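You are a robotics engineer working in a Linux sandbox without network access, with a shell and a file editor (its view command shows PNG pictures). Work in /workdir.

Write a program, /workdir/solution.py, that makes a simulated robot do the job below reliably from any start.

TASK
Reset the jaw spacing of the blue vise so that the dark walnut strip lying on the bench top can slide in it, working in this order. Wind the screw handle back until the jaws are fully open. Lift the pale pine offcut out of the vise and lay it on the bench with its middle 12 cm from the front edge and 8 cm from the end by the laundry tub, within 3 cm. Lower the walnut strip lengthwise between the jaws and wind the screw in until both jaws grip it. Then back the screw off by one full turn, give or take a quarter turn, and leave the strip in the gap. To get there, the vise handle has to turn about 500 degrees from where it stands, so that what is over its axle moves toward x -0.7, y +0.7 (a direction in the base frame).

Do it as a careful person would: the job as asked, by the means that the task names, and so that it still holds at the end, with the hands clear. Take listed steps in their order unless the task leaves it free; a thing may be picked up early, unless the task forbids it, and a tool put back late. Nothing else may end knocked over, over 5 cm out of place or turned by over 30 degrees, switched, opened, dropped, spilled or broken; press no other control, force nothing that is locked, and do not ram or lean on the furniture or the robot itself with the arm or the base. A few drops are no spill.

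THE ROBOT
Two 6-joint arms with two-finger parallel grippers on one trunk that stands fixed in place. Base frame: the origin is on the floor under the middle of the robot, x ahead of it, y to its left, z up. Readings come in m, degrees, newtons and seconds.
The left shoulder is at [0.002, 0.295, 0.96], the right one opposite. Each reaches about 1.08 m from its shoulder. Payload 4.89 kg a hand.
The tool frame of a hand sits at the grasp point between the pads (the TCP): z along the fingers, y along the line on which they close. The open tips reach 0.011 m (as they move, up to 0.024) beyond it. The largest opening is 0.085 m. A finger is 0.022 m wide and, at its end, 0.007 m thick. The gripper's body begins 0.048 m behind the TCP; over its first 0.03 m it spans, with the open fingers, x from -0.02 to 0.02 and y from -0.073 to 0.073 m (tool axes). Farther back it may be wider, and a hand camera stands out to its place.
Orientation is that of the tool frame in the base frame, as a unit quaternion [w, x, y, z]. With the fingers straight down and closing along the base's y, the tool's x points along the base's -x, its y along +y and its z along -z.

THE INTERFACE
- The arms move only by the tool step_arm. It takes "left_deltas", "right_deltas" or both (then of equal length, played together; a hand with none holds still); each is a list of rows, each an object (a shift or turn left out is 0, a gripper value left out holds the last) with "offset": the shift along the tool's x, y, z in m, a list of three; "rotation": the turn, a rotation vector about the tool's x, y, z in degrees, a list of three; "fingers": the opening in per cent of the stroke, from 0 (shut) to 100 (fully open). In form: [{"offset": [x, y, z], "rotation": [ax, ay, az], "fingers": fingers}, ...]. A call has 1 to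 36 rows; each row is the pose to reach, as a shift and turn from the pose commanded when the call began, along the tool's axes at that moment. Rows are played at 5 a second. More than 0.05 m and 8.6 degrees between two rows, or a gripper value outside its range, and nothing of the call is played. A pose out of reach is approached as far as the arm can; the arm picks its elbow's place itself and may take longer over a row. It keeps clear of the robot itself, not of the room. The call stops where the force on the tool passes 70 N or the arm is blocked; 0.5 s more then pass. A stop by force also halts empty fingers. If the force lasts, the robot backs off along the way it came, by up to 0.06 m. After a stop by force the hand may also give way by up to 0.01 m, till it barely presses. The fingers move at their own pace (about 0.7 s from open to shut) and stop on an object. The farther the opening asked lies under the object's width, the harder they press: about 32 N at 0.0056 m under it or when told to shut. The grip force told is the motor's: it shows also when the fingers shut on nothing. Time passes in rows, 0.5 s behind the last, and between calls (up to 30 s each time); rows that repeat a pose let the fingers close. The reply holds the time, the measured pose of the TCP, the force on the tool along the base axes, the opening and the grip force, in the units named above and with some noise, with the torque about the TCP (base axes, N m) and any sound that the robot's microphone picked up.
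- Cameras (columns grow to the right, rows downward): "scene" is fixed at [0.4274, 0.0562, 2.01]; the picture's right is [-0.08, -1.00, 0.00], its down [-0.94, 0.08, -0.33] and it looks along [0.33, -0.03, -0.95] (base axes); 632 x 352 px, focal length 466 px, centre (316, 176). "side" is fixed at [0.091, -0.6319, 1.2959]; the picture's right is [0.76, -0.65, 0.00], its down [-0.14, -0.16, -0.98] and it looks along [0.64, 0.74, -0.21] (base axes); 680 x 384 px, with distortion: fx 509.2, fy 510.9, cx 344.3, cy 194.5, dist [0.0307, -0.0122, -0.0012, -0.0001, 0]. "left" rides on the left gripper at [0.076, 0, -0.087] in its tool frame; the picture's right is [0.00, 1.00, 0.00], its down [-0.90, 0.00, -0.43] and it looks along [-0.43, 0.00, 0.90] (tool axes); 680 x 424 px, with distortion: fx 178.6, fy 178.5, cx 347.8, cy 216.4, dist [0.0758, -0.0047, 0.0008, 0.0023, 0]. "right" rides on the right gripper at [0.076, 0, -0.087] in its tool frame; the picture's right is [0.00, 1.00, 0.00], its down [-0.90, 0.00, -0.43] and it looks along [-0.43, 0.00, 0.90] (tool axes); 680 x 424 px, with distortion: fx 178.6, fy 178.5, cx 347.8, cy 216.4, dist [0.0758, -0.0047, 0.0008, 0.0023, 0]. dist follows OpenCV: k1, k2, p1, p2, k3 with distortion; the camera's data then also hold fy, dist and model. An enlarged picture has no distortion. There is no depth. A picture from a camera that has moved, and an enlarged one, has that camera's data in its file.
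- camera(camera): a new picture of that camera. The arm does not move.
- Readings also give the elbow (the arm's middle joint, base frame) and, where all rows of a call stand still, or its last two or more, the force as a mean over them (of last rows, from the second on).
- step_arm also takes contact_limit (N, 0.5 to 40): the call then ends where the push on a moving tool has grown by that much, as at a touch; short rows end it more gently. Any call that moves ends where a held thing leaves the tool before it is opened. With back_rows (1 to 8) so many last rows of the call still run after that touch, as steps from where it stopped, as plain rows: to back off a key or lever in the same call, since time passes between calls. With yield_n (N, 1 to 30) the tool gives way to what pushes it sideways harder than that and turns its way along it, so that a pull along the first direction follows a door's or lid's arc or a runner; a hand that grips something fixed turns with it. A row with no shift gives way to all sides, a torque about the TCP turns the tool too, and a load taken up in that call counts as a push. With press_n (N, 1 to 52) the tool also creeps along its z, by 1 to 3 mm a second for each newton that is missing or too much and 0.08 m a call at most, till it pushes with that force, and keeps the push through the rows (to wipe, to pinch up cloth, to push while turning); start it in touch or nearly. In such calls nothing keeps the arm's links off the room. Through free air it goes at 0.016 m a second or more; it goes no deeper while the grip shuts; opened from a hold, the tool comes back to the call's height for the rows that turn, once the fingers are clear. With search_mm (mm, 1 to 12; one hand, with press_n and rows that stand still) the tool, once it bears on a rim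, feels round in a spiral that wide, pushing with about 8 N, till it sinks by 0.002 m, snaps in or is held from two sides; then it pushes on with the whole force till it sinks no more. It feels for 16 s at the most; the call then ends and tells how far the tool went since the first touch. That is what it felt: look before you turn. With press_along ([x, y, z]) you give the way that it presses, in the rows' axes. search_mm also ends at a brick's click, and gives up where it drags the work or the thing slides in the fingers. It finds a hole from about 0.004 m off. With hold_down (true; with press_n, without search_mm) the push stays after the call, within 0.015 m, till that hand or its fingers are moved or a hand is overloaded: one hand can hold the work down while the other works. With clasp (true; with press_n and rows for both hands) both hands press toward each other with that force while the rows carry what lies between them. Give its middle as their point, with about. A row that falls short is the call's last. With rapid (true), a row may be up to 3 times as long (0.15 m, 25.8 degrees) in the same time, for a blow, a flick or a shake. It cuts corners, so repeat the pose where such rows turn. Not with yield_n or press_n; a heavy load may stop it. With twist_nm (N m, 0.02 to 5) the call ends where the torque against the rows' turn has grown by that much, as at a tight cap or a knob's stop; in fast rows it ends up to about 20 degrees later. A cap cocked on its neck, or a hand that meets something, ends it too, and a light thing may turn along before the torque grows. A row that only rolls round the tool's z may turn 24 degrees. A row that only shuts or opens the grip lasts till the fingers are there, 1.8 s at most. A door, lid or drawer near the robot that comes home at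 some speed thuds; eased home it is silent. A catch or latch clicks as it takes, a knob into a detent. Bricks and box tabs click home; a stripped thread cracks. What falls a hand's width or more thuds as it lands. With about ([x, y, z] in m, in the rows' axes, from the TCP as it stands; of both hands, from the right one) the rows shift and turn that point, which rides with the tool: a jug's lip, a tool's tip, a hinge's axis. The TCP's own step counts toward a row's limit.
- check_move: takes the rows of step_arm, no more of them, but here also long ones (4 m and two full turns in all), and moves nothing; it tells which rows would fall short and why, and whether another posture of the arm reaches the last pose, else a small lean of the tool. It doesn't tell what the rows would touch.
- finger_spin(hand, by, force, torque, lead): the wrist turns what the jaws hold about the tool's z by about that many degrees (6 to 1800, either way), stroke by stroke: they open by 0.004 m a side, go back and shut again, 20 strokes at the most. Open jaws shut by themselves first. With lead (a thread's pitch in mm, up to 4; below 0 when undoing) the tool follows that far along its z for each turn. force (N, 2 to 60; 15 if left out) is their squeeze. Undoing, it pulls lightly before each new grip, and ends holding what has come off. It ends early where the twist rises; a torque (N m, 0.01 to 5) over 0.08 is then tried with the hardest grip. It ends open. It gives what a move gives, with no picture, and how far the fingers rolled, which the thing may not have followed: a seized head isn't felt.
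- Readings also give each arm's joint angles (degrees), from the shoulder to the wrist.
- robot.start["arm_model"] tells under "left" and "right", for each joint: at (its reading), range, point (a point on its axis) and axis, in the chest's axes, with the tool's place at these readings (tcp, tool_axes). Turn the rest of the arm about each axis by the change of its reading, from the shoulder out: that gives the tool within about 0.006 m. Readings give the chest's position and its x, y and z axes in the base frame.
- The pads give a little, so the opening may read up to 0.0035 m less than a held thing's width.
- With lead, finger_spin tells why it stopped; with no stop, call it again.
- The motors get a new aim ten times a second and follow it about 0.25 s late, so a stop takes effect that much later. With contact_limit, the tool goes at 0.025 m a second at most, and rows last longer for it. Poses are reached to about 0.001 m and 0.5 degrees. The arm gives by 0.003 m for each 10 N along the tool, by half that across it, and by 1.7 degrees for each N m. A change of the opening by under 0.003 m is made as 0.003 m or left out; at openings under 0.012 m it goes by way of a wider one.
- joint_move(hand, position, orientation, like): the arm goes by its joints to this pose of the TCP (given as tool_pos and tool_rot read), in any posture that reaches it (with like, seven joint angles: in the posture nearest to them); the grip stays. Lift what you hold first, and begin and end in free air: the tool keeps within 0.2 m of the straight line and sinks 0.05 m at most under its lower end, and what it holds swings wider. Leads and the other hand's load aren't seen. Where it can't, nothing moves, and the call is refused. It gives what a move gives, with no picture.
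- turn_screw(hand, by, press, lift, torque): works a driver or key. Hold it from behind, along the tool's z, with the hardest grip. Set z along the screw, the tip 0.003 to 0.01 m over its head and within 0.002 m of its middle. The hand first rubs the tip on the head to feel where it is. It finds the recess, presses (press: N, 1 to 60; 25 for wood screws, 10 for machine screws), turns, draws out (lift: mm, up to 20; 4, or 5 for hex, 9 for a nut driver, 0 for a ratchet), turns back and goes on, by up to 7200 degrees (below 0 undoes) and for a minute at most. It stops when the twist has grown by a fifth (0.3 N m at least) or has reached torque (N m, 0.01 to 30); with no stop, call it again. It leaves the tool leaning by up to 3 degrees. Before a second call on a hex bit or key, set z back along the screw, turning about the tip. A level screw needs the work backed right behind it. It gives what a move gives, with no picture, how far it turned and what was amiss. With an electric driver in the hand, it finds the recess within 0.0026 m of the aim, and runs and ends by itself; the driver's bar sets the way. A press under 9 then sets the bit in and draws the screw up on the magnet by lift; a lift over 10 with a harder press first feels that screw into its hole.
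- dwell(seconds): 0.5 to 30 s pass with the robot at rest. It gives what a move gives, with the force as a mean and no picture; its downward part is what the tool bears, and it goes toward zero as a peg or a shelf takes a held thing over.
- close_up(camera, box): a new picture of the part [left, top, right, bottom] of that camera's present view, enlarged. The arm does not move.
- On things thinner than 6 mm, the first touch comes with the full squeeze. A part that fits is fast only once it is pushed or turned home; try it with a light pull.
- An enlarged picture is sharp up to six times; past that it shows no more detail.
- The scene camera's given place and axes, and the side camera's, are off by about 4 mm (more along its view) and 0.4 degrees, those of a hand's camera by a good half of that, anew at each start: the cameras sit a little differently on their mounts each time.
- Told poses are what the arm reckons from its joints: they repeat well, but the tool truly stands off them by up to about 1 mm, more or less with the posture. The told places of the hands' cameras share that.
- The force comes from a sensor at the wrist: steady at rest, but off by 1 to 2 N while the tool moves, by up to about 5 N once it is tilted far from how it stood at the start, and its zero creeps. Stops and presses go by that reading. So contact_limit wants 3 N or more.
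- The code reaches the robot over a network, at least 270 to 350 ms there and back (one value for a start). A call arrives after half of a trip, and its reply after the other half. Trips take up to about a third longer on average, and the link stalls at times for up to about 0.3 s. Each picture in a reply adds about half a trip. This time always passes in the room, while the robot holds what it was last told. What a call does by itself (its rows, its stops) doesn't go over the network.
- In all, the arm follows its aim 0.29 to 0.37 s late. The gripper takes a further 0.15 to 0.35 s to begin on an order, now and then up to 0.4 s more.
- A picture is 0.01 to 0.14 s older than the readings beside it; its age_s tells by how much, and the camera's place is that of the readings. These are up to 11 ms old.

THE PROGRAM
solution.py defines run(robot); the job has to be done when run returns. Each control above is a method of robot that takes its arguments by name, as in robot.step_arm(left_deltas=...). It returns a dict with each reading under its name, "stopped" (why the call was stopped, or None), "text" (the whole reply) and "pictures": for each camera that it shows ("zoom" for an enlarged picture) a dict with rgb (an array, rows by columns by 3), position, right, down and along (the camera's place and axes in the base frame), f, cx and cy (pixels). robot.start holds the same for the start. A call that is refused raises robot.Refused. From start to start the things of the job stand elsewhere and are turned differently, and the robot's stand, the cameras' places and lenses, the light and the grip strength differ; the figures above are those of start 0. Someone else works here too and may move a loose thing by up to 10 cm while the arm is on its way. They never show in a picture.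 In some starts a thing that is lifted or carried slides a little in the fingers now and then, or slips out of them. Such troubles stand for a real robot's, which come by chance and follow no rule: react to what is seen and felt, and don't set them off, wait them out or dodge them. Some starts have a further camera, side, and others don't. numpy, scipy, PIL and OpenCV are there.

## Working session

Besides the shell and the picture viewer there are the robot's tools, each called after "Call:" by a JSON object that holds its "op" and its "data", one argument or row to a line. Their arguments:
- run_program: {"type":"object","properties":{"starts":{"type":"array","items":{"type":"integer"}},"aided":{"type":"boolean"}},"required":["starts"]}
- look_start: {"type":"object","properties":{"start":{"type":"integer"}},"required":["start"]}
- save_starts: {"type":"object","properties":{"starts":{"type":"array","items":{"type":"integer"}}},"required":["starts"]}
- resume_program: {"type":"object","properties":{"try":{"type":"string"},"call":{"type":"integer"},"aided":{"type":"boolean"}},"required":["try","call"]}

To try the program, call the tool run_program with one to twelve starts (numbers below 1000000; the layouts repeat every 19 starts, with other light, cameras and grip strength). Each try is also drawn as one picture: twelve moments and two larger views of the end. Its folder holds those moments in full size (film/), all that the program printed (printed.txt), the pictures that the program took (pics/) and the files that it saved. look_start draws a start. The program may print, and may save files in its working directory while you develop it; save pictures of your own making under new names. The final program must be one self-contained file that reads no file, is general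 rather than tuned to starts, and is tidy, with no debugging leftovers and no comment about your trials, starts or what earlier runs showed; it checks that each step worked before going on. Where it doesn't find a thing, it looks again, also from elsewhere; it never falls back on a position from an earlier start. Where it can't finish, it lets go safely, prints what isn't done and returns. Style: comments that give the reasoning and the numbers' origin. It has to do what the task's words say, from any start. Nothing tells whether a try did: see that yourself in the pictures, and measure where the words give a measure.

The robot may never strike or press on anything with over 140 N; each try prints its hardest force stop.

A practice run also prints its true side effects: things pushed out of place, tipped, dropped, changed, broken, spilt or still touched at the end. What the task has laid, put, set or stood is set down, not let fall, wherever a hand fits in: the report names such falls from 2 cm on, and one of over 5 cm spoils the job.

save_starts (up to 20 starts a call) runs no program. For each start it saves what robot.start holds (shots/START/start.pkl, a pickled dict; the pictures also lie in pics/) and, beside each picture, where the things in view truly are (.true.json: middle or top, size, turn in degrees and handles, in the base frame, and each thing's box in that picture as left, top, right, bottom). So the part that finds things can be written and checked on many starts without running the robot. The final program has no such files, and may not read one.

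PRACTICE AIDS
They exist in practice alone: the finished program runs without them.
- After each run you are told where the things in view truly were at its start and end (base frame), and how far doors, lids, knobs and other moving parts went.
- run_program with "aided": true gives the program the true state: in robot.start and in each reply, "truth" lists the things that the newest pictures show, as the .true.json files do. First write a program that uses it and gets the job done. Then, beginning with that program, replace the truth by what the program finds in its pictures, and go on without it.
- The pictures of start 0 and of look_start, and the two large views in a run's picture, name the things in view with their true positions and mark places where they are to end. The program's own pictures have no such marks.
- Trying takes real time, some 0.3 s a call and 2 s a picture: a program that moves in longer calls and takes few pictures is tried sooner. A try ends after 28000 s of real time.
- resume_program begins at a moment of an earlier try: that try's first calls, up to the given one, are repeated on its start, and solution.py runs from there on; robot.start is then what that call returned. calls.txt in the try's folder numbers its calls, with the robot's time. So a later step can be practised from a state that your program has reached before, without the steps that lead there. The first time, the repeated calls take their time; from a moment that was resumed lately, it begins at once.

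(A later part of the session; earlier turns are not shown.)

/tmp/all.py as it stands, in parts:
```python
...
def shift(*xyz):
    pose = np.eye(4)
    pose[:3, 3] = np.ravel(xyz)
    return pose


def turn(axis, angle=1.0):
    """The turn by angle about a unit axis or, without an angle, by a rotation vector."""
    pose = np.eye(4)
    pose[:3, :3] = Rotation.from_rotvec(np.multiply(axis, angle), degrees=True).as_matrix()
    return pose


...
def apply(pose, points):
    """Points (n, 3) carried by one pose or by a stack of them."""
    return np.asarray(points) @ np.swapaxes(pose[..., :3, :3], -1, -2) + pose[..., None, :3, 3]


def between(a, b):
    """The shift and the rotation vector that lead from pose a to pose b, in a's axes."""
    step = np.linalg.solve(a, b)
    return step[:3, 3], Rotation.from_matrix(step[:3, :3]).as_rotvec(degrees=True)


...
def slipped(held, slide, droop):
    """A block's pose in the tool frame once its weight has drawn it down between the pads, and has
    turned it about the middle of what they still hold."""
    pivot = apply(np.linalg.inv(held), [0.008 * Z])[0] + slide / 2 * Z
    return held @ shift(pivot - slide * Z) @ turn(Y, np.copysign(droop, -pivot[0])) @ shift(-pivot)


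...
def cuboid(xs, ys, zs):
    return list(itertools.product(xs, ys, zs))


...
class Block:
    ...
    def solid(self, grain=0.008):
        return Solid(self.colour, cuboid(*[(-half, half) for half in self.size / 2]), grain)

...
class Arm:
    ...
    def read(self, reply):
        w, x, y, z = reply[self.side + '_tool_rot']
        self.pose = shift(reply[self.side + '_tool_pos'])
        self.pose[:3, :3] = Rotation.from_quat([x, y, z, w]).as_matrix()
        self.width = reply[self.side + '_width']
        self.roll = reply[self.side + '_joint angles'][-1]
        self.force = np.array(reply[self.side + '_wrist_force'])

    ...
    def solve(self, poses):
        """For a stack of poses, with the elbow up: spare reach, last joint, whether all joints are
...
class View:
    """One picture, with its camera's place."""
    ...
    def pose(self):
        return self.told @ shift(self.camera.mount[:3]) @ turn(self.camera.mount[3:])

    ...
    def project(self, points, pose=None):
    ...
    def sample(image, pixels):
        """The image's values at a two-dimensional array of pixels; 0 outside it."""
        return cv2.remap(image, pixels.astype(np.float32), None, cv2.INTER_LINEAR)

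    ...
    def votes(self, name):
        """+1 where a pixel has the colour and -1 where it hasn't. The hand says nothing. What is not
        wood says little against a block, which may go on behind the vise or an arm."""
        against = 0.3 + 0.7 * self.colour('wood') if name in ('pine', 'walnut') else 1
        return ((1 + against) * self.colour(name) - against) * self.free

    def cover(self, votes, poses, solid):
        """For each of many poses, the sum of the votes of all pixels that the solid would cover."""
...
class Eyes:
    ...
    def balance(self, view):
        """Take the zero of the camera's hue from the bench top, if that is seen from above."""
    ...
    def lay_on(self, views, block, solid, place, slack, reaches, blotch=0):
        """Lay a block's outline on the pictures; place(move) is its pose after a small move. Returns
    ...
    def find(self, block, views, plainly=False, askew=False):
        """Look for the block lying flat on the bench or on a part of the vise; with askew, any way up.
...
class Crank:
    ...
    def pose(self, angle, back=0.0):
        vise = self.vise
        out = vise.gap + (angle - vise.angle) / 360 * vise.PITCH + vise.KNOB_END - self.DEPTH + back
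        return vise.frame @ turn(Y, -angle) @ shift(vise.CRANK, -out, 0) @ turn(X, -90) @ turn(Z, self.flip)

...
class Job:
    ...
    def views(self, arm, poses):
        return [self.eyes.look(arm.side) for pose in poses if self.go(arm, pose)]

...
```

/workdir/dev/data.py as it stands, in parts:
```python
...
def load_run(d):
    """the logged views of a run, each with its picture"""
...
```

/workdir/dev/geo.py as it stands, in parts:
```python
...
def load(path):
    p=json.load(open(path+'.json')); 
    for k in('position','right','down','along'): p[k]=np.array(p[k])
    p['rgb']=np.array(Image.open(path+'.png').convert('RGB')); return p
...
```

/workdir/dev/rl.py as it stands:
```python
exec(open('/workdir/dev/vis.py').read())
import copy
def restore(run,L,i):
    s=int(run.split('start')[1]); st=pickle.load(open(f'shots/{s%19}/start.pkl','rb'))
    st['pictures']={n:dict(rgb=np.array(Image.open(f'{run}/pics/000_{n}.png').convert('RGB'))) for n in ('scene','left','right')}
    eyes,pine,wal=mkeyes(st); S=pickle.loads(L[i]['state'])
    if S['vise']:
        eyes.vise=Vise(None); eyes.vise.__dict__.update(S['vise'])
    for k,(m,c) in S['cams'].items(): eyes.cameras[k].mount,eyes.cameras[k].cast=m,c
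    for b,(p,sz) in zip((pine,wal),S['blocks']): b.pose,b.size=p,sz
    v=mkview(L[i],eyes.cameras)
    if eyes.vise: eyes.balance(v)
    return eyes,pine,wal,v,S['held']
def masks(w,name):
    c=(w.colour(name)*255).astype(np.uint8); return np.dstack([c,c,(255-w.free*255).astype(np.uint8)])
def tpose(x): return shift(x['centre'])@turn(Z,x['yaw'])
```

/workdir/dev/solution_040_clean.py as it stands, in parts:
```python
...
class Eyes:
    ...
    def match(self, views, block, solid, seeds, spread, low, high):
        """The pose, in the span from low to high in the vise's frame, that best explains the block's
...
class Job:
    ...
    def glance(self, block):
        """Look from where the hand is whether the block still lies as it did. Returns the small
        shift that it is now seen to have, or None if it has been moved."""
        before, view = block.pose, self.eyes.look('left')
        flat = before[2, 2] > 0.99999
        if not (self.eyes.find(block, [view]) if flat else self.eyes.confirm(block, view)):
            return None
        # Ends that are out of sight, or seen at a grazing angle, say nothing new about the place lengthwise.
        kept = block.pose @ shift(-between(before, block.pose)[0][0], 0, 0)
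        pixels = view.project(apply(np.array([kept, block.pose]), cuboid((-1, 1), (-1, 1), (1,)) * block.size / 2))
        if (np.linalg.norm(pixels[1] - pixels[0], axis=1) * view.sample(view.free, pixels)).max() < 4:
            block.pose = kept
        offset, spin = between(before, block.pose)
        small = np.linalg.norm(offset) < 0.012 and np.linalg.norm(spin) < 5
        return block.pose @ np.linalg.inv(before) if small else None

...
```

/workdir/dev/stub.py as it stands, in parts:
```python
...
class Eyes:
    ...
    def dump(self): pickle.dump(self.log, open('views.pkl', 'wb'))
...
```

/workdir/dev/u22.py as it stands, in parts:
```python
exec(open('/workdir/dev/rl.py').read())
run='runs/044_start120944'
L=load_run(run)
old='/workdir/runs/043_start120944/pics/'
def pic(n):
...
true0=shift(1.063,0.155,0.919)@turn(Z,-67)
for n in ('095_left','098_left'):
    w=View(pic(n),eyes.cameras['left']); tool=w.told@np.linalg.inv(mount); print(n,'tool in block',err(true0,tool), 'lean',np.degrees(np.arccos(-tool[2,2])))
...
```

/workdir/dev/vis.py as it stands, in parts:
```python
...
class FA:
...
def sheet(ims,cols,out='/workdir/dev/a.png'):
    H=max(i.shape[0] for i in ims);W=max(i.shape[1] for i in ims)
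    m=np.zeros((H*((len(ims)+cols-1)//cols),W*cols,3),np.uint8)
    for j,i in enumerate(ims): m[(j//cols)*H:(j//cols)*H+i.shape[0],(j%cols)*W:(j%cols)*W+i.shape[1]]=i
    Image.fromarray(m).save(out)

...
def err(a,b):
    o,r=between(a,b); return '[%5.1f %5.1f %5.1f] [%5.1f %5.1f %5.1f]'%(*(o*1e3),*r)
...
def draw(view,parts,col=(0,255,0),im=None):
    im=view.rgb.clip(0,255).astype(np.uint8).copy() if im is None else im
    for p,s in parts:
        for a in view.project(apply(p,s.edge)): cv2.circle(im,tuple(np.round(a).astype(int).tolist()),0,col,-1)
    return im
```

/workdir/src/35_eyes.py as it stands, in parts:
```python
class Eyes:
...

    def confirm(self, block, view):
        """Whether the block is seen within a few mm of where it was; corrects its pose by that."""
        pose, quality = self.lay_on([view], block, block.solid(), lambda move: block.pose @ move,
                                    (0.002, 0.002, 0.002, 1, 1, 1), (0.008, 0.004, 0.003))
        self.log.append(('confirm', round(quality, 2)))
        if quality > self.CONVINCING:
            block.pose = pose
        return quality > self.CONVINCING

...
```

```bash
cd /workdir && cat dev/data.py | head -40; ls runs/*/views.pkl | wc -l; cat > dev/u23.py <<'E'
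exec(open('/workdir/dev/rl.py').read())
import os
for f in sorted(glob.glob('runs/*/views.pkl')):
    try: L=pickle.load(open(f,'rb'))
    except Exception as e: continue
    for i,v in enumerate(L):
        if not isinstance(v,dict) or 'state' not in v or v['camera']!='left' or abs(v['widths'][0]-0.038)>0.005: continue
        try: S=pickle.loads(v['state'])
        except Exception: continue
        if S.get('held') is None: continue
        q=v['poses'][0]@S['held']
        T=[x for x in v['truth'] if 'offcut' in x['name']]
        if not T: continue
        x=min(T,key=lambda x:np.linalg.norm(np.array(x['centre'])-q[:3,3]))
        d=apply(np.linalg.inv(q),[x['centre']])[0]*1e3
        tl=apply(np.linalg.inv(S['held']),[[0,0,0]])[0]
        if np.linalg.norm(d)>4 or x['tilt']>2: print(f[5:-10],i,x['name'][:4],'away %.1f across %.1f up %.1f'%(-np.sign(tl[0])*d[0],d[1],d[2]),'tilt',x['tilt'],'tcp',(tl*1e3).round(0),'lean %.0f'%np.degrees(np.arccos(-v['poses'][0][2,2])))
E
python dev/u23.py
```

```text
import pickle,glob,json,numpy as np,os
from PIL import Image
def load_run(d):
    """the logged views of a run, each with its picture"""
    log=pickle.load(open(d+'/views.pkl','rb')); files={}
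    for f in sorted(glob.glob(d+'/pics/*.png')):
        a=np.array(Image.open(f).convert('RGB')); files[int(a.astype(np.int64).sum())]=(f,a)
    for v in log:
        v['file'],v['pic']['rgb']=files[v['sum']]; v['T']={x['name']:x for x in v['truth']}
    return log
66
019_start0 12 pine away -1.1 across 0.3 up 3.9 tilt 3 tcp [-84.   0.   7.] lean 18
019_start3 12 pine away -0.3 across -0.2 up -3.7 tilt 4 tcp [-82.   0.   9.] lean 15
019_start3 14 pine away -1.1 across -0.4 up -4.7 tilt 4 tcp [-83.   0.   9.] lean 14
019_start3 21 waln away -2.7 across -0.0 up 5.2 tilt 6 tcp [-90.   0.   5.] lean 21
020_start14 21 waln away -7.3 across -0.0 up 24.0 tilt 16 tcp [-85.   0.  12.] lean 41
020_start5 14 pine away -3.5 across 0.2 up 3.1 tilt 2 tcp [-91.   0.  13.] lean 15
020_start5 22 waln away -3.6 across -0.5 up 14.5 tilt 9 tcp [88. -0. 10.] lean 54
020_start5 23 waln away -3.6 across -0.5 up 14.7 tilt 8 tcp [88. -0. 10.] lean 53
020_start7 13 pine away -0.7 across -0.6 up -12.8 tilt 11 tcp [-87.  -0.  11.] lean 4
020_start7 14 pine away -1.1 across -0.4 up -0.4 tilt 3 tcp [-91.  -0.  11.] lean 12
020_start7 16 pine away -0.8 across -0.2 up 9.3 tilt 0 tcp [-86.  -0.  17.] lean 3
020_start7 17 pine away -1.4 across 0.2 up 7.6 tilt 0 tcp [-85.   0.  15.] lean 3
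020_start7 24 waln away -2.9 across 0.4 up -0.9 tilt 3 tcp [-89.  -0.   4.] lean 23
020_start7 25 waln away -2.5 across 0.1 up -0.4 tilt 3 tcp [-89.  -0.   4.] lean 23
020_start9 12 pine away 1.0 across -0.4 up -6.8 tilt 5 tcp [-91.  -0.   8.] lean 15
020_start9 13 pine away 13.0 across 0.2 up -0.3 tilt 0 tcp [-80.  -0.   7.] lean 20
020_start9 14 pine away 12.9 across -0.1 up 0.5 tilt 0 tcp [-80.  -0.   7.] lean 20
022_start10 17 waln away 2.8 across 0.1 up -25.1 tilt 1 tcp [-80.  -0.  10.] lean 25
022_start10 18 waln away 1.1 across 0.5 up -29.4 tilt 4 tcp [-80.  -0.  10.] lean 25
022_start10 19 waln away 1.6 across 1.1 up -24.7 tilt 0 tcp [-80.  -0.  10.] lean 25
022_start10 20 waln away 2.1 across 1.0 up -24.7 tilt 0 tcp [-80.  -0.  10.] lean 25
022_start10 21 waln away 2.3 across 0.5 up -24.5 tilt 1 tcp [-80.  -0.  10.] lean 25
022_start10 22 waln away 1.4 across 0.6 up -24.1 tilt 0 tcp [-80.  -0.  10.] lean 26
023_start10 20 waln away 0.0 across 1.0 up -4.3 tilt 5 tcp [-86.   0.  10.] lean 20
023_start17 11 pine away -0.8 across -0.7 up -7.2 tilt 5 tcp [-90.  -0.   7.] lean 15
023_start17 12 pine away 0.4 across -0.3 up -7.2 tilt 0 tcp [-90.  -0.   7.] lean 20
025_start12 32 waln away 1.3 across 1.0 up 1.7 tilt 90 tcp [80. -0. 10.] lean 20
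034_start52 19 pine away -0.4 across -0.0 up -6.2 tilt 5 tcp [-91.  -0.   8.] lean 35
034_start52 41 waln away 0.3 across -0.6 up -0.0 tilt 90 tcp [-86.   0.  10.] lean 40
034_start52 42 waln away 0.1 across 0.3 up -0.4 tilt 90 tcp [-86.   0.  10.] lean 40
034_start60 18 pine away 0.3 across 0.7 up 1.2 tilt 36 tcp [-10.  -0.   8.] lean 46
036_start300 12 pine away -0.6 across -0.1 up -29.3 tilt 19 tcp [-90.  -0.   8.] lean 16
037_start300 11 pine away 0.6 across 0.1 up -7.0 tilt 6 tcp [-90.   0.   8.] lean 15
037_start300 12 pine away -3.0 across -0.5 up -37.5 tilt 20 tcp [-90.   0.   8.] lean 21
037_start300 13 pine away -15.6 across -0.4 up -63.4 tilt 20 tcp [-90.   0.   8.] lean 39
037_start300 14 pine away -38.4 across -0.4 up -84.3 tilt 21 tcp [-90.   0.   8.] lean 59
039_start201 12 pine away -1.6 across 0.6 up -14.3 tilt 9 tcp [-96.   0.  24.] lean 15
039_start201 13 pine away -2.1 across 0.3 up -14.6 tilt 0 tcp [-96.   0.  24.] lean 25
039_start300 11 pine away -11.2 across 0.6 up -39.1 tilt 27 tcp [-96.   0.  23.] lean 15
039_start306 12 pine away -6.7 across -0.5 up -31.5 tilt 20 tcp [-97.  -0.  24.] lean 16
039_start306 13 pine away -17.7 across -0.9 up -51.0 tilt 18 tcp [-97.  -0.  24.] lean 31
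039_start309 12 pine away -0.1 across 0.3 up -12.6 tilt 7 tcp [-96.  -0.  24.] lean 15
039_start309 13 pine away 0.0 across 0.1 up -14.5 tilt 4 tcp [-96.  -0.  24.] lean 20
044_start120944 12 pine away 1.6 across 0.1 up -8.4 tilt 6 tcp [-82.   0.  10.] lean 16
044_start120944 13 pine away 1.4 across 0.3 up -8.1 tilt 1 tcp [-82.   0.  10.] lean 20
```

```bash
cd /workdir && grep -n 'slipped\|find_slip\|SLIP' src/*.py dev/trace.py && cat > dev/u24.py <<'E'
# cases for the slip estimate: every stored look at a held block, with its truth
exec(open('/workdir/dev/rl.py').read())
cases=[]
for f in sorted(glob.glob('runs/*/views.pkl')):
    run=f[:-10]
    if int(run[5:8])<19: continue
    try: L=load_run(run)
    except Exception as e: print('skip',run,repr(e)[:50]); continue
    for i,v in enumerate(L):
        if 'state' not in v or v['camera']!='left' or abs(v['widths'][0]-0.038)>0.005: continue
        S=pickle.loads(v['state'])
        if S.get('held') is None: continue
        q=v['poses'][0]@S['held']
        T=[x for x in v['truth'] if 'offcut' in x['name']]
        if not T: continue
        x=min(T,key=lambda x:np.linalg.norm(np.array(x['centre'])-q[:3,3]))
        if x['tilt']>35: continue
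        w=dict(v); w['pic']={k:a for k,a in v['pic'].items() if k!='rgb'}
        cases.append((run,i,w,x))
print(len(cases)); pickle.dump(cases,open('dev/slipcases.pkl','wb'))
E
python dev/u24.py
```

```text
src/10_things.py:22:    """The wood has slipped out of the hand."""
src/10_things.py:90:def slipped(held, slide, droop):
src/35_eyes.py:242:    def find_slip(self, block, view, tool, held):
src/35_eyes.py:246:        poses = np.array([tool @ slipped(held, *slip) for slip in slips])
src/50_plan.py:17:    SLIP = (0.01, 6)        # even if the block slides and droops this far in the pads between two looks
src/50_plan.py:42:        outline = np.concatenate([apply(slipped(held, *each), block.outline()) for each in {(0, 0), slip}])
src/50_plan.py:112:        clear = np.minimum(hand, self.load_room(shaft, block, held, self.SLIP)) >= self.LOOSE + 0.002
src/50_plan.py:126:                            self.load_room(across, block, held, self.SLIP).min()) >= self.LOOSE):
src/60_job.py:220:    def has_slipped(self):
src/60_job.py:223:        slip = self.eyes.find_slip(self.load, self.eyes.look('left'), arm.pose, self.gripped)
src/60_job.py:225:            self.held = slipped(self.gripped, *slip)
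src/60_job.py:248:            if not self.has_slipped() and lifted and np.linalg.norm(between(arm.pose, way[-1])[0]) < 0.004:
src/60_job.py:256:        It is aimed too low, by 4 mm and by all that it seems to have slipped, so that the touch ends
dev/trace.py:51:_wrap(Eyes, 'find_slip', lambda s, a, k, r, t: print('   [%d] slip' % (len(LOG) - 1), a[0].colour, r, _where(a[0], a[2] @ slipped(a[3], *((0, 0) if r is None else r))), _flush(s), '%.1fs' % t))
232
```

```bash
cd /workdir && nproc && cat > dev/u25.py <<'E'
exec(open('/workdir/dev/rl.py').read())
part,parts=int(sys.argv[1]),int(sys.argv[2])
cases=pickle.load(open('dev/slipcases.pkl','rb'))
def slipped3(held,slide,droop,creep): return slipped(held@shift(creep,0,0),slide,droop)
slips=np.array(list(itertools.product(np.arange(0,0.045,0.006),(0,5,10,16,24,33,44,56,70),[0]))
   +list(itertools.product((0,0.006,0.012),(0,5,10),(-0.024,-0.018,-0.012,-0.006,0.006,0.012,0.018,0.024))))
out=[]; rng=np.random.default_rng(part)
for k,(run,i,v,x) in enumerate(cases):
    if k%parts!=part: continue
    v['pic']['rgb']=np.array(Image.open(v['file']).convert('RGB'))
    try: eyes,pine,wal,w,held=restore(run,{i:v},i)
    except Exception as e: print('skip',run,repr(e)); continue
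    b=pine if 'pine' in x['name'] else wal; tool=v['poses'][0]; solid=b.solid(0.002)
    for fake in (0,rng.choice([-1,1])*rng.uniform(0.007,0.022)):
        h=held@shift(fake,0,0)
        poses=np.array([tool@slipped3(h,*s) for s in slips]); t=time.time()
        cov=w.cover(w.votes(b.colour),poses,solid); q=np.zeros(len(slips))
        for j in np.flatnonzero(cov>0.7*cov.max()):
            q[j]=eyes.lay_on([w],b,solid,lambda m:poses[j]@m,(0.002,0.001,0.002,0,0.5,0.3),(0.004,0.002))[1]
        d=np.array([apply(np.linalg.inv(p),[x['centre']])[0] for p in poses])
        cam=apply(np.linalg.inv(tool@held),[w.pose[:3,3]])[0]
        out.append(dict(run=run,i=i,name=b.colour,fake=fake,cov=cov,q=q,d=d,tilt=x['tilt'],pitch=np.degrees(np.arcsin(poses[:,2,0])),cam=cam,t=time.time()-t))
pickle.dump((slips,out),open(f'dev/sliptab{part}.pkl','wb'))
E
(for p in 0 1; do OMP_NUM_THREADS=1 OPENBLAS_NUM_THREADS=1 python dev/u25.py $p 2 > dev/u25_$p.txt 2>&1 & done; wait); cat dev/u25_*.txt | sort | uniq -c | head
```

```text
2
Still running in the background as job /tmp/bash_jobs.1000/32b94a7403bf (pid 12572).
```

```bash
cd /workdir && cat dev/u25_*.txt | sort | uniq -c | head -5; cat > dev/u26.py <<'E'
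import pickle,numpy as np
np.set_printoptions(precision=3,suppress=True,linewidth=200)
out=[]
for p in (0,1): slips,o=pickle.load(open(f'/workdir/dev/sliptab{p}.pkl','rb')); out+=o
def choose(o,base,scale,creep=True):
    likely=0.85**(np.sqrt(slips[:,0]/0.02)+np.sqrt(slips[:,1]/4))*np.where(slips[:,2]!=0,base**np.sqrt(abs(slips[:,2])/scale)*creep,1)
    j=np.argmax(likely*o['cov']*o['q']); return j if o['q'][j]>0.5 else 0
print(len(out),'time',np.mean([o['t'] for o in out]))
for name in ('walnut','pine'):
  for behind in (False,True):
    print(name,'behind' if behind else 'ahead')
    for base,scale,creep in ((1,1,False),(0.85,0.02,True),(0.85,0.01,True),(0.85,0.005,True)):
        row=[]
        for fake in (False,True):
            os_=[o for o in out if o['name']==name and (o['fake']!=0)==fake and (abs(o['cam'][0])>0.14)==behind]
            if not os_: continue
            js=[choose(o,base,scale,creep) for o in os_]
            d=np.array([o['d'][j] for o,j in zip(os_,js)])*1e3
            tl=np.array([abs(abs(o['pitch'][j])-o['tilt']) for o,j in zip(os_,js)])
            row.append('n %d creepfound %d |dx|>5: %d >10: %d  |dz|>6: %d tilt>5: %d'%(len(os_),sum(slips[j,2]!=0 for j in js),(abs(d[:,0])>5).sum(),(abs(d[:,0])>10).sum(),(abs(d[:,2])>6).sum(),(tl>5).sum()))
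        print('  ',base,scale,creep,' | '.join(row))
E
python dev/u26.py
```

```text
464 time 3.4518631794329346
walnut ahead
   1 1 False n 60 creepfound 0 |dx|>5: 0 >10: 0  |dz|>6: 2 tilt>5: 1 | n 60 creepfound 0 |dx|>5: 60 >10: 51  |dz|>6: 10 tilt>5: 1
   0.85 0.02 True n 60 creepfound 0 |dx|>5: 0 >10: 0  |dz|>6: 2 tilt>5: 1 | n 60 creepfound 56 |dx|>5: 5 >10: 4  |dz|>6: 3 tilt>5: 1
   0.85 0.01 True n 60 creepfound 0 |dx|>5: 0 >10: 0  |dz|>6: 2 tilt>5: 1 | n 60 creepfound 50 |dx|>5: 12 >10: 9  |dz|>6: 5 tilt>5: 1
   0.85 0.005 True n 60 creepfound 0 |dx|>5: 0 >10: 0  |dz|>6: 2 tilt>5: 1 | n 60 creepfound 41 |dx|>5: 22 >10: 16  |dz|>6: 7 tilt>5: 1
walnut behind
   1 1 False n 54 creepfound 0 |dx|>5: 1 >10: 0  |dz|>6: 3 tilt>5: 3 | n 54 creepfound 0 |dx|>5: 53 >10: 45  |dz|>6: 14 tilt>5: 5
   0.85 0.02 True n 54 creepfound 7 |dx|>5: 5 >10: 1  |dz|>6: 3 tilt>5: 3 | n 54 creepfound 45 |dx|>5: 21 >10: 4  |dz|>6: 7 tilt>5: 4
   0.85 0.01 True n 54 creepfound 5 |dx|>5: 4 >10: 1  |dz|>6: 3 tilt>5: 3 | n 54 creepfound 44 |dx|>5: 20 >10: 5  |dz|>6: 8 tilt>5: 4
   0.85 0.005 True n 54 creepfound 3 |dx|>5: 3 >10: 0  |dz|>6: 3 tilt>5: 3 | n 54 creepfound 43 |dx|>5: 19 >10: 6  |dz|>6: 9 tilt>5: 4
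pine ahead
   1 1 False n 71 creepfound 0 |dx|>5: 5 >10: 3  |dz|>6: 1 tilt>5: 1 | n 71 creepfound 0 |dx|>5: 69 >10: 57  |dz|>6: 3 tilt>5: 2
   0.85 0.02 True n 71 creepfound 1 |dx|>5: 6 >10: 4  |dz|>6: 1 tilt>5: 1 | n 71 creepfound 49 |dx|>5: 25 >10: 22  |dz|>6: 3 tilt>5: 1
   0.85 0.01 True n 71 creepfound 1 |dx|>5: 6 >10: 3  |dz|>6: 1 tilt>5: 1 | n 71 creepfound 36 |dx|>5: 38 >10: 35  |dz|>6: 4 tilt>5: 1
   0.85 0.005 True n 71 creepfound 0 |dx|>5: 5 >10: 3  |dz|>6: 1 tilt>5: 1 | n 71 creepfound 10 |dx|>5: 59 >10: 53  |dz|>6: 3 tilt>5: 2
pine behind
   1 1 False n 47 creepfound 0 |dx|>5: 0 >10: 0  |dz|>6: 6 tilt>5: 2 | n 47 creepfound 0 |dx|>5: 47 >10: 37  |dz|>6: 20 tilt>5: 12
   0.85 0.02 True n 47 creepfound 3 |dx|>5: 2 >10: 0  |dz|>6: 6 tilt>5: 2 | n 47 creepfound 45 |dx|>5: 7 >10: 0  |dz|>6: 5 tilt>5: 1
   0.85 0.01 True n 47 creepfound 2 |dx|>5: 1 >10: 0  |dz|>6: 6 tilt>5: 2 | n 47 creepfound 44 |dx|>5: 9 >10: 0  |dz|>6: 5 tilt>5: 1
   0.85 0.005 True n 47 creepfound 0 |dx|>5: 0 >10: 0  |dz|>6: 6 tilt>5: 2 | n 47 creepfound 43 |dx|>5: 12 >10: 0  |dz|>6: 6 tilt>5: 1
```

```bash
cd /workdir && cat >> dev/u26.py <<'E'
print()
for o in out:
    if o['name']=='walnut' and abs(o['cam'][0])>0.14:
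        j=choose(o,0.85,0.01); j0=choose(o,1,1,False); d=o['d'][j]*1e3
        jt=np.argmin(np.linalg.norm(o['d'],axis=1)+0.001*abs(abs(o['pitch'])-o['tilt']))
        if abs(d[0])>5: print(o['run'][5:],o['i'],'fake %.0f'%(o['fake']*1e3),'cam',(o['cam']*1e3).round(),'got',slips[j]*[1e3,1,1e3],'q %.2f cov %d'%(o['q'][j],o['cov'][j]),'err',d.round(),'| true',slips[jt]*[1e3,1,1e3],'q %.2f cov %d'%(o['q'][jt],o['cov'][jt]))
E
python dev/u26.py | tail -26
```

```text
   0.85 0.005 True n 47 creepfound 0 |dx|>5: 0 >10: 0  |dz|>6: 6 tilt>5: 2 | n 47 creepfound 43 |dx|>5: 12 >10: 0  |dz|>6: 6 tilt>5: 1

020_start14 18 fake -13 cam [-189.   -2.   61.] got [ 0.  0. 18.] q 0.75 cov 3548 err [-6.  0.  0.] | true [ 0.  0. 12.] q 0.74 cov 3469
020_start5 21 fake -13 cam [203.   1.  18.] got [0. 5. 0.] q 0.93 cov 2744 err [14. -1.  8.] | true [ 0.  0. 12.] q 0.78 cov 2720
020_start6 18 fake 17 cam [-181.    1.   71.] got [  0.   0. -12.] q 0.94 cov 4351 err [-7. -1.  1.] | true [  0.   0. -18.] q 0.94 cov 4236
022_start10 18 fake -8 cam [-186.    1.   55.] got [0. 0. 0.] q 0.09 cov 2753 err [  9.   0. -29.] | true [12. 10. 12.] q 0.29 cov 3477
022_start10 20 fake 9 cam [-186.    1.   56.] got [30.  0.  0.] q 0.91 cov 4265 err [-7.  1.  5.] | true [24.  0.  0.] q 0.72 cov 4056
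022_start10 22 fake -14 cam [-186.    1.   55.] got [0. 0. 0.] q 0.06 cov 3686 err [ 15.   1. -24.] | true [12.  5. 18.] q 0.62 cov 3950
024_start5 21 fake 0 cam [195.   0.  28.] got [  0.   0. -12.] q 0.79 cov 3073 err [10. -1.  1.] | true [0. 0. 0.] q 0.68 cov 2875
025_start17 29 fake 21 cam [-173.    0.   65.] got [  0.   0. -12.] q 0.95 cov 4934 err [-8. -0.  1.] | true [  0.   0. -18.] q 0.92 cov 5164
039_start308 27 fake -19 cam [172.  -0.  65.] got [ 0.  0. 12.] q 0.97 cov 5291 err [7. 1. 1.] | true [ 0.  0. 18.] q 0.96 cov 5460
019_start0 20 fake 9 cam [187.   4.  61.] got [  0.   0. -12.] q 0.96 cov 4555 err [6. 0. 0.] | true [ 0.  0. -6.] q 0.96 cov 4292
019_start14 18 fake -13 cam [-189.   -2.   60.] got [ 0.  0. 18.] q 0.76 cov 3578 err [-6.  0.  1.] | true [ 0.  0. 12.] q 0.74 cov 3384
019_start14 20 fake 15 cam [-189.   -2.   61.] got [  0.   0. -12.] q 0.57 cov 3429 err [-5. -0.  3.] | true [  0.   0. -18.] q 0.56 cov 3468
020_start14 21 fake 0 cam [-203.   -2.   30.] got [0. 5. 0.] q 0.71 cov 2114 err [-9. -0. 30.] | true [ 0.  0. -6.] q 0.46 cov 2407
020_start14 21 fake -18 cam [-203.   -2.   30.] got [ 0.  5. 18.] q 0.71 cov 2121 err [-9. -0. 30.] | true [ 0.  0. 12.] q 0.46 cov 2392
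022_start10 17 fake 10 cam [-186.    2.   55.] got [30.  0.  0.] q 0.79 cov 4460 err [-7.  0.  5.] | true [24.  0.  0.] q 0.68 cov 4023
022_start10 19 fake 19 cam [-186.    1.   55.] got [30.  0.  0.] q 0.58 cov 3764 err [-17.   1.   5.] | true [ 12.   5. -18.] q 0.57 cov 3848
022_start10 21 fake -8 cam [-186.    1.   55.] got [0. 0. 0.] q 0.02 cov 3181 err [ 11.   0. -24.] | true [12.  5. 12.] q 0.57 cov 3788
023_start10 20 fake 0 cam [-187.    1.   65.] got [0. 5. 6.] q 0.92 cov 4021 err [-6.  1.  3.] | true [0. 5. 0.] q 0.76 cov 4018
024_start0 26 fake 11 cam [-188.   -3.   71.] got [ 0.  0. -6.] q 0.66 cov 3551 err [-5. -1.  1.] | true [  0.   0. -12.] q 0.64 cov 3685
024_start4 20 fake -17 cam [190.  -1.  57.] got [ 0.  0. 12.] q 0.77 cov 3429 err [ 6. -1.  1.] | true [ 0.  0. 18.] q 0.77 cov 3505
034_start289 26 fake -9 cam [190.   1.  38.] got [0. 0. 0.] q 0.93 cov 3806 err [10.  1.  1.] | true [ 0.  0. 12.] q 0.84 cov 3641
034_start60 34 fake -14 cam [192.   1.  18.] got [6. 0. 0.] q 0.70 cov 2695 err [12.  0.  7.] | true [ 0.  0. 12.] q 0.61 cov 2692
039_start308 23 fake -17 cam [185.   0.  74.] got [ 0.  0. 12.] q 0.94 cov 4480 err [ 5.  1. -0.] | true [ 0.  0. 18.] q 0.93 cov 4391
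039_start309 23 fake 0 cam [185.  -0.  64.] got [ 0.  0. -6.] q 0.94 cov 4366 err [6. 1. 0.] | true [0. 0. 0.] q 0.73 cov 4508
```

```bash
cd /workdir && cat > dev/u27.py <<'E'
exec(open('/workdir/dev/rl.py').read())
run='runs/044_start120944'
L=load_run(run)
old='/workdir/runs/043_start120944/pics/'
def pic(n):
    d=json.load(open(old+n+'.json')); d['rgb']=np.array(Image.open(old+n+'.png').convert('RGB')); return d
true0=shift(1.063,0.155,0.919)@turn(Z,-67)
ims=[]
for seed in range(6):
    eyes,pine,wal,v,held=restore(run,L,16); eyes.random=np.random.default_rng(seed)
    mount=np.linalg.solve(L[16]['poses'][0],v.told)
    for n in ('095_left','098_left'):
        p=pic(n); w=View(p,eyes.cameras['left']); tool=w.told@np.linalg.inv(mount)
        w=View(p,eyes.cameras['left'],FA(tool,0.062)); eyes.balance(w); eyes.log.clear()
        r=eyes.find(wal,[w]); print(seed,n,r,err(true0,wal.pose),eyes.log)
        if seed==0: ims.append(cv2.resize(draw(w,[(wal.pose,wal.solid())])[120:370,250:440],None,fx=3,fy=3,interpolation=cv2.INTER_CUBIC))
sheet(ims,2)
E
python dev/u27.py
```

```text
0 095_left True [  0.2  -0.9  -1.1] [  0.0   0.0   0.4] [(0, np.float64(-0.051), np.float64(0.94))]
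0 098_left True [  8.2  -0.2  -1.1] [ -0.0   0.0   0.3] [(0, np.float64(-0.051), np.float64(0.85))]
1 095_left True [  0.2  -0.9  -1.1] [  0.0   0.0   0.4] [(0, np.float64(-0.051), np.float64(0.94))]
1 098_left True [  8.2  -0.2  -1.1] [ -0.0   0.0   0.3] [(0, np.float64(-0.051), np.float64(0.86))]
2 095_left True [  0.2  -0.8  -1.1] [  0.0   0.0   0.4] [(0, np.float64(-0.051), np.float64(0.94))]
2 098_left True [  0.2  -0.3  -1.1] [ -0.0   0.0   0.3] [(0, np.float64(-0.051), np.float64(0.89))]
3 095_left True [  0.2  -0.8  -1.1] [  0.0   0.0   0.4] [(0, np.float64(-0.051), np.float64(0.94))]
3 098_left True [  0.3  -0.3  -1.1] [ -0.0   0.0   0.3] [(0, np.float64(-0.051), np.float64(0.89))]
4 095_left True [  0.2  -0.8  -1.1] [  0.0   0.0   0.4] [(0, np.float64(-0.051), np.float64(0.94))]
4 098_left True [  8.2  -0.2  -1.1] [ -0.0   0.0   0.3] [(0, np.float64(-0.051), np.float64(0.85))]
5 095_left True [  0.2  -0.8  -1.1] [  0.0   0.0   0.4] [(0, np.float64(-0.051), np.float64(0.95))]
5 098_left True [  8.2  -0.2  -1.1] [ -0.0   0.0   0.3] [(0, np.float64(-0.051), np.float64(0.84))]
```

```bash
cd /workdir && python - <<'E'
p='src/35_eyes.py'; s=open(p).read()
old='''    def confirm(self, block, view):'''
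new='''    def likeness(self, block, view, pose):
        """How convincing the block is at just that pose."""
        return self.lay_on([view], block, block.solid(), lambda move: pose @ move,
                           (0.0005, 0.001, 0.001, 0.3, 0.3, 0.3), (0.003,))[1]

    def confirm(self, block, view):'''
assert old in s; open(p,'w').write(s.replace(old,new))
E
cat > dev/u28.py <<'E'
exec(open('/workdir/dev/rl.py').read())
part=int(sys.argv[1]); out=[]; rng=np.random.default_rng(part)
for k,f in enumerate(sorted(glob.glob('runs/*/views.pkl'))):
    run=f[:-10]
    if int(run[5:8])<22 or k%2!=part: continue
    L=load_run(run)
    for i,v in enumerate(L):
        if 'state' not in v or v['camera']!='left' or not 0.055<v['widths'][0]<0.07: continue
        T=[x for x in v['truth'] if 'offcut' in x['name']]
        if not T: continue
        x=min(T,key=lambda x:np.linalg.norm((np.array(x['centre'])-v['poses'][0][:3,3])*[1,1,0.3]))
        if x['tilt']>1: continue
        eyes,pine,wal,w,held=restore(run,L,i); b=pine if 'pine' in x['name'] else wal
        if b.pose is None or np.linalg.norm(b.pose[:3,3]-x['centre'])>0.012: continue
        prior=b.pose; size=b.size
        for fake in (0,rng.choice([-1,1])*rng.uniform(0.005,0.012),rng.choice([-1,1])*rng.uniform(0.015,0.05)):
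            b.pose=before=prior@shift(fake,0,0); b.size=size
            if not eyes.find(b,[w]): out.append(dict(run=run,i=i,name=b.colour,fake=fake,found=False)); continue
            kept=b.pose@shift(-between(before,b.pose)[0][0],0,0)
            pixels=w.project(apply(np.array([kept,b.pose]),cuboid((-1,1),(-1,1),(1,))*b.size/2))
            px=(np.linalg.norm(pixels[1]-pixels[0],axis=1)*w.sample(w.free,pixels)).max()
            e=[apply(np.linalg.inv(p),[x['centre']])[0][0] for p in (kept,b.pose)]
            out.append(dict(run=run,i=i,name=b.colour,fake=fake,found=True,px=px,e=e,q=[eyes.likeness(b,w,p) for p in (kept,b.pose)]))
pickle.dump(out,open(f'dev/glance{part}.pkl','wb'))
E
(for p in 0 1; do OMP_NUM_THREADS=1 OPENBLAS_NUM_THREADS=1 python dev/u28.py $p > dev/u28_$p.txt 2>&1 & done; wait); cat dev/u28_*.txt | tail -5
cat > dev/u29.py <<'E'
import pickle,numpy as np
out=sum((pickle.load(open(f'/workdir/dev/glance{p}.pkl','rb')) for p in (0,1)),[])
print(len(out),'not found',[(o['run'],o['i']) for o in out if not o['found']])
out=[o for o in out if o['found']]
rules={'pixels':lambda o:o['px']<4}
for m in (0,0.02,0.04,0.06): rules['q+%.2f'%m]=lambda o,m=m:o['q'][0]+m>=o['q'][1]
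for m in (0,0.02): rules['both %.2f'%m]=lambda o,m=m:o['px']<4 or o['q'][0]+m>=o['q'][1]
for name in ('walnut','pine'):
  for n,r in rules.items():
    row=[]
    for lo,hi in ((0,1e-9),(0.004,0.013),(0.014,1)):
        e=np.abs([o['e'][0 if r(o) else 1] for o in out if o['name']==name and lo<=abs(o['fake'])<=hi])*1e3
        row.append('n %d >3:%d >6:%d >13:%d max %.0f'%(len(e),(e>3).sum(),(e>6).sum(),(e>13).sum(),e.max()))
    print(name,'%-10s'%n,' | '.join(row))
E
python dev/u29.py
```

```text
657 not found [('runs/024_start4', 17), ('runs/024_start4', 17), ('runs/024_start4', 17), ('runs/034_start222', 17), ('runs/034_start222', 17), ('runs/034_start222', 17), ('runs/034_start222', 24), ('runs/036_start300', 17), ('runs/036_start300', 17), ('runs/036_start300', 17), ('runs/025_start3', 46), ('runs/025_start3', 46), ('runs/025_start3', 46), ('runs/025_start3', 61), ('runs/025_start3', 61), ('runs/025_start3', 61)]
walnut pixels     n 115 >3:3 >6:0 >13:0 max 4 | n 115 >3:5 >6:2 >13:0 max 9 | n 115 >3:2 >6:0 >13:0 max 3
walnut q+0.00     n 115 >3:2 >6:0 >13:0 max 3 | n 115 >3:2 >6:0 >13:0 max 3 | n 115 >3:2 >6:0 >13:0 max 3
walnut q+0.02     n 115 >3:2 >6:0 >13:0 max 3 | n 115 >3:3 >6:0 >13:0 max 6 | n 115 >3:2 >6:0 >13:0 max 3
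walnut q+0.04     n 115 >3:2 >6:0 >13:0 max 3 | n 115 >3:4 >6:0 >13:0 max 6 | n 115 >3:2 >6:0 >13:0 max 3
walnut q+0.06     n 115 >3:2 >6:0 >13:0 max 3 | n 115 >3:11 >6:7 >13:0 max 9 | n 115 >3:2 >6:0 >13:0 max 3
walnut both 0.00  n 115 >3:3 >6:0 >13:0 max 4 | n 115 >3:5 >6:2 >13:0 max 9 | n 115 >3:2 >6:0 >13:0 max 3
walnut both 0.02  n 115 >3:3 >6:0 >13:0 max 4 | n 115 >3:5 >6:2 >13:0 max 9 | n 115 >3:2 >6:0 >13:0 max 3
pine pixels     n 99 >3:1 >6:1 >13:1 max 21 | n 98 >3:2 >6:1 >13:1 max 21 | n 99 >3:2 >6:2 >13:2 max 54
pine q+0.00     n 99 >3:0 >6:0 >13:0 max 2 | n 98 >3:1 >6:1 >13:0 max 6 | n 99 >3:2 >6:2 >13:2 max 54
pine q+0.02     n 99 >3:0 >6:0 >13:0 max 2 | n 98 >3:1 >6:1 >13:0 max 6 | n 99 >3:2 >6:2 >13:2 max 48
pine q+0.04     n 99 >3:0 >6:0 >13:0 max 2 | n 98 >3:2 >6:1 >13:0 max 6 | n 99 >3:3 >6:3 >13:3 max 50
pine q+0.06     n 99 >3:0 >6:0 >13:0 max 2 | n 98 >3:3 >6:2 >13:0 max 7 | n 99 >3:4 >6:4 >13:4 max 50
pine both 0.00  n 99 >3:0 >6:0 >13:0 max 2 | n 98 >3:2 >6:1 >13:0 max 6 | n 99 >3:2 >6:2 >13:2 max 54
pine both 0.02  n 99 >3:0 >6:0 >13:0 max 2 | n 98 >3:2 >6:1 >13:0 max 6 | n 99 >3:2 >6:2 >13:2 max 48
```

```bash
cd /workdir && python - <<'E'
p='src/60_job.py'; s=open(p).read()
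old=s[s.index("        # Ends that are out of sight, or seen at a grazing angle"):s.index("        offset, spin = between(before, block.pose)\n        small")]
new='''        # Ends that are out of sight or in shade say little, so the place lengthwise changes only
        # for a clearly better match.
        kept = block.pose @ shift(-between(before, block.pose)[0][0], 0, 0)
        if self.eyes.likeness(block, view, kept) + 0.02 > self.eyes.likeness(block, view, block.pose):
            block.pose = kept
'''
open(p,'w').write(s.replace(old,new))
E
sed -n '/def glance/,/return block.pose @/p' src/60_job.py
cat >> dev/u27.py <<'E'
for dx in (0,0.008): print(dx, eyes.likeness(wal,w,shift(0,0,-0.0011)@true0@shift(dx,0,0)))
E
python dev/u27.py | tail -2; ./build.sh; diff solution.py dev/solution_040_clean.py
```

```text
    def glance(self, block):
        """Look from where the hand is whether the block still lies as it did. Returns the small
        shift that it is now seen to have, or None if it has been moved."""
        before, view = block.pose, self.eyes.look('left')
        flat = before[2, 2] > 0.99999
        if not (self.eyes.find(block, [view]) if flat else self.eyes.confirm(block, view)):
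            return None
        # Ends that are out of sight or in shade say little, so the place lengthwise changes only
        # for a clearly better match.
        kept = block.pose @ shift(-between(before, block.pose)[0][0], 0, 0)
        if self.eyes.likeness(block, view, kept) + 0.02 > self.eyes.likeness(block, view, block.pose):
            block.pose = kept
        offset, spin = between(before, block.pose)
        small = np.linalg.norm(offset) < 0.012 and np.linalg.norm(spin) < 5
        return block.pose @ np.linalg.inv(before) if small else None
0 0.9095590250934468
0.008 0.853568074835565
1735 solution.py
941,945d940
<     def likeness(self, block, view, pose):
<         """How convincing the block is at just that pose."""
<         return self.lay_on([view], block, block.solid(), lambda move: pose @ move,
<                            (0.0005, 0.001, 0.001, 0.3, 0.3, 0.3), (0.003,))[1]
< 
1421,1422c1416
<         # Ends that are out of sight or in shade say little, so the place lengthwise changes only
<         # for a clearly better match.
---
>         # Ends that are out of sight, or seen at a grazing angle, say nothing new about the place lengthwise.
1424c1418,1419
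<         if self.eyes.likeness(block, view, kept) + 0.02 > self.eyes.likeness(block, view, block.pose):
---
>         pixels = view.project(apply(np.array([kept, block.pose]), cuboid((-1, 1), (-1, 1), (1,)) * block.size / 2))
>         if (np.linalg.norm(pixels[1] - pixels[0], axis=1) * view.sample(view.free, pixels)).max() < 4:
```

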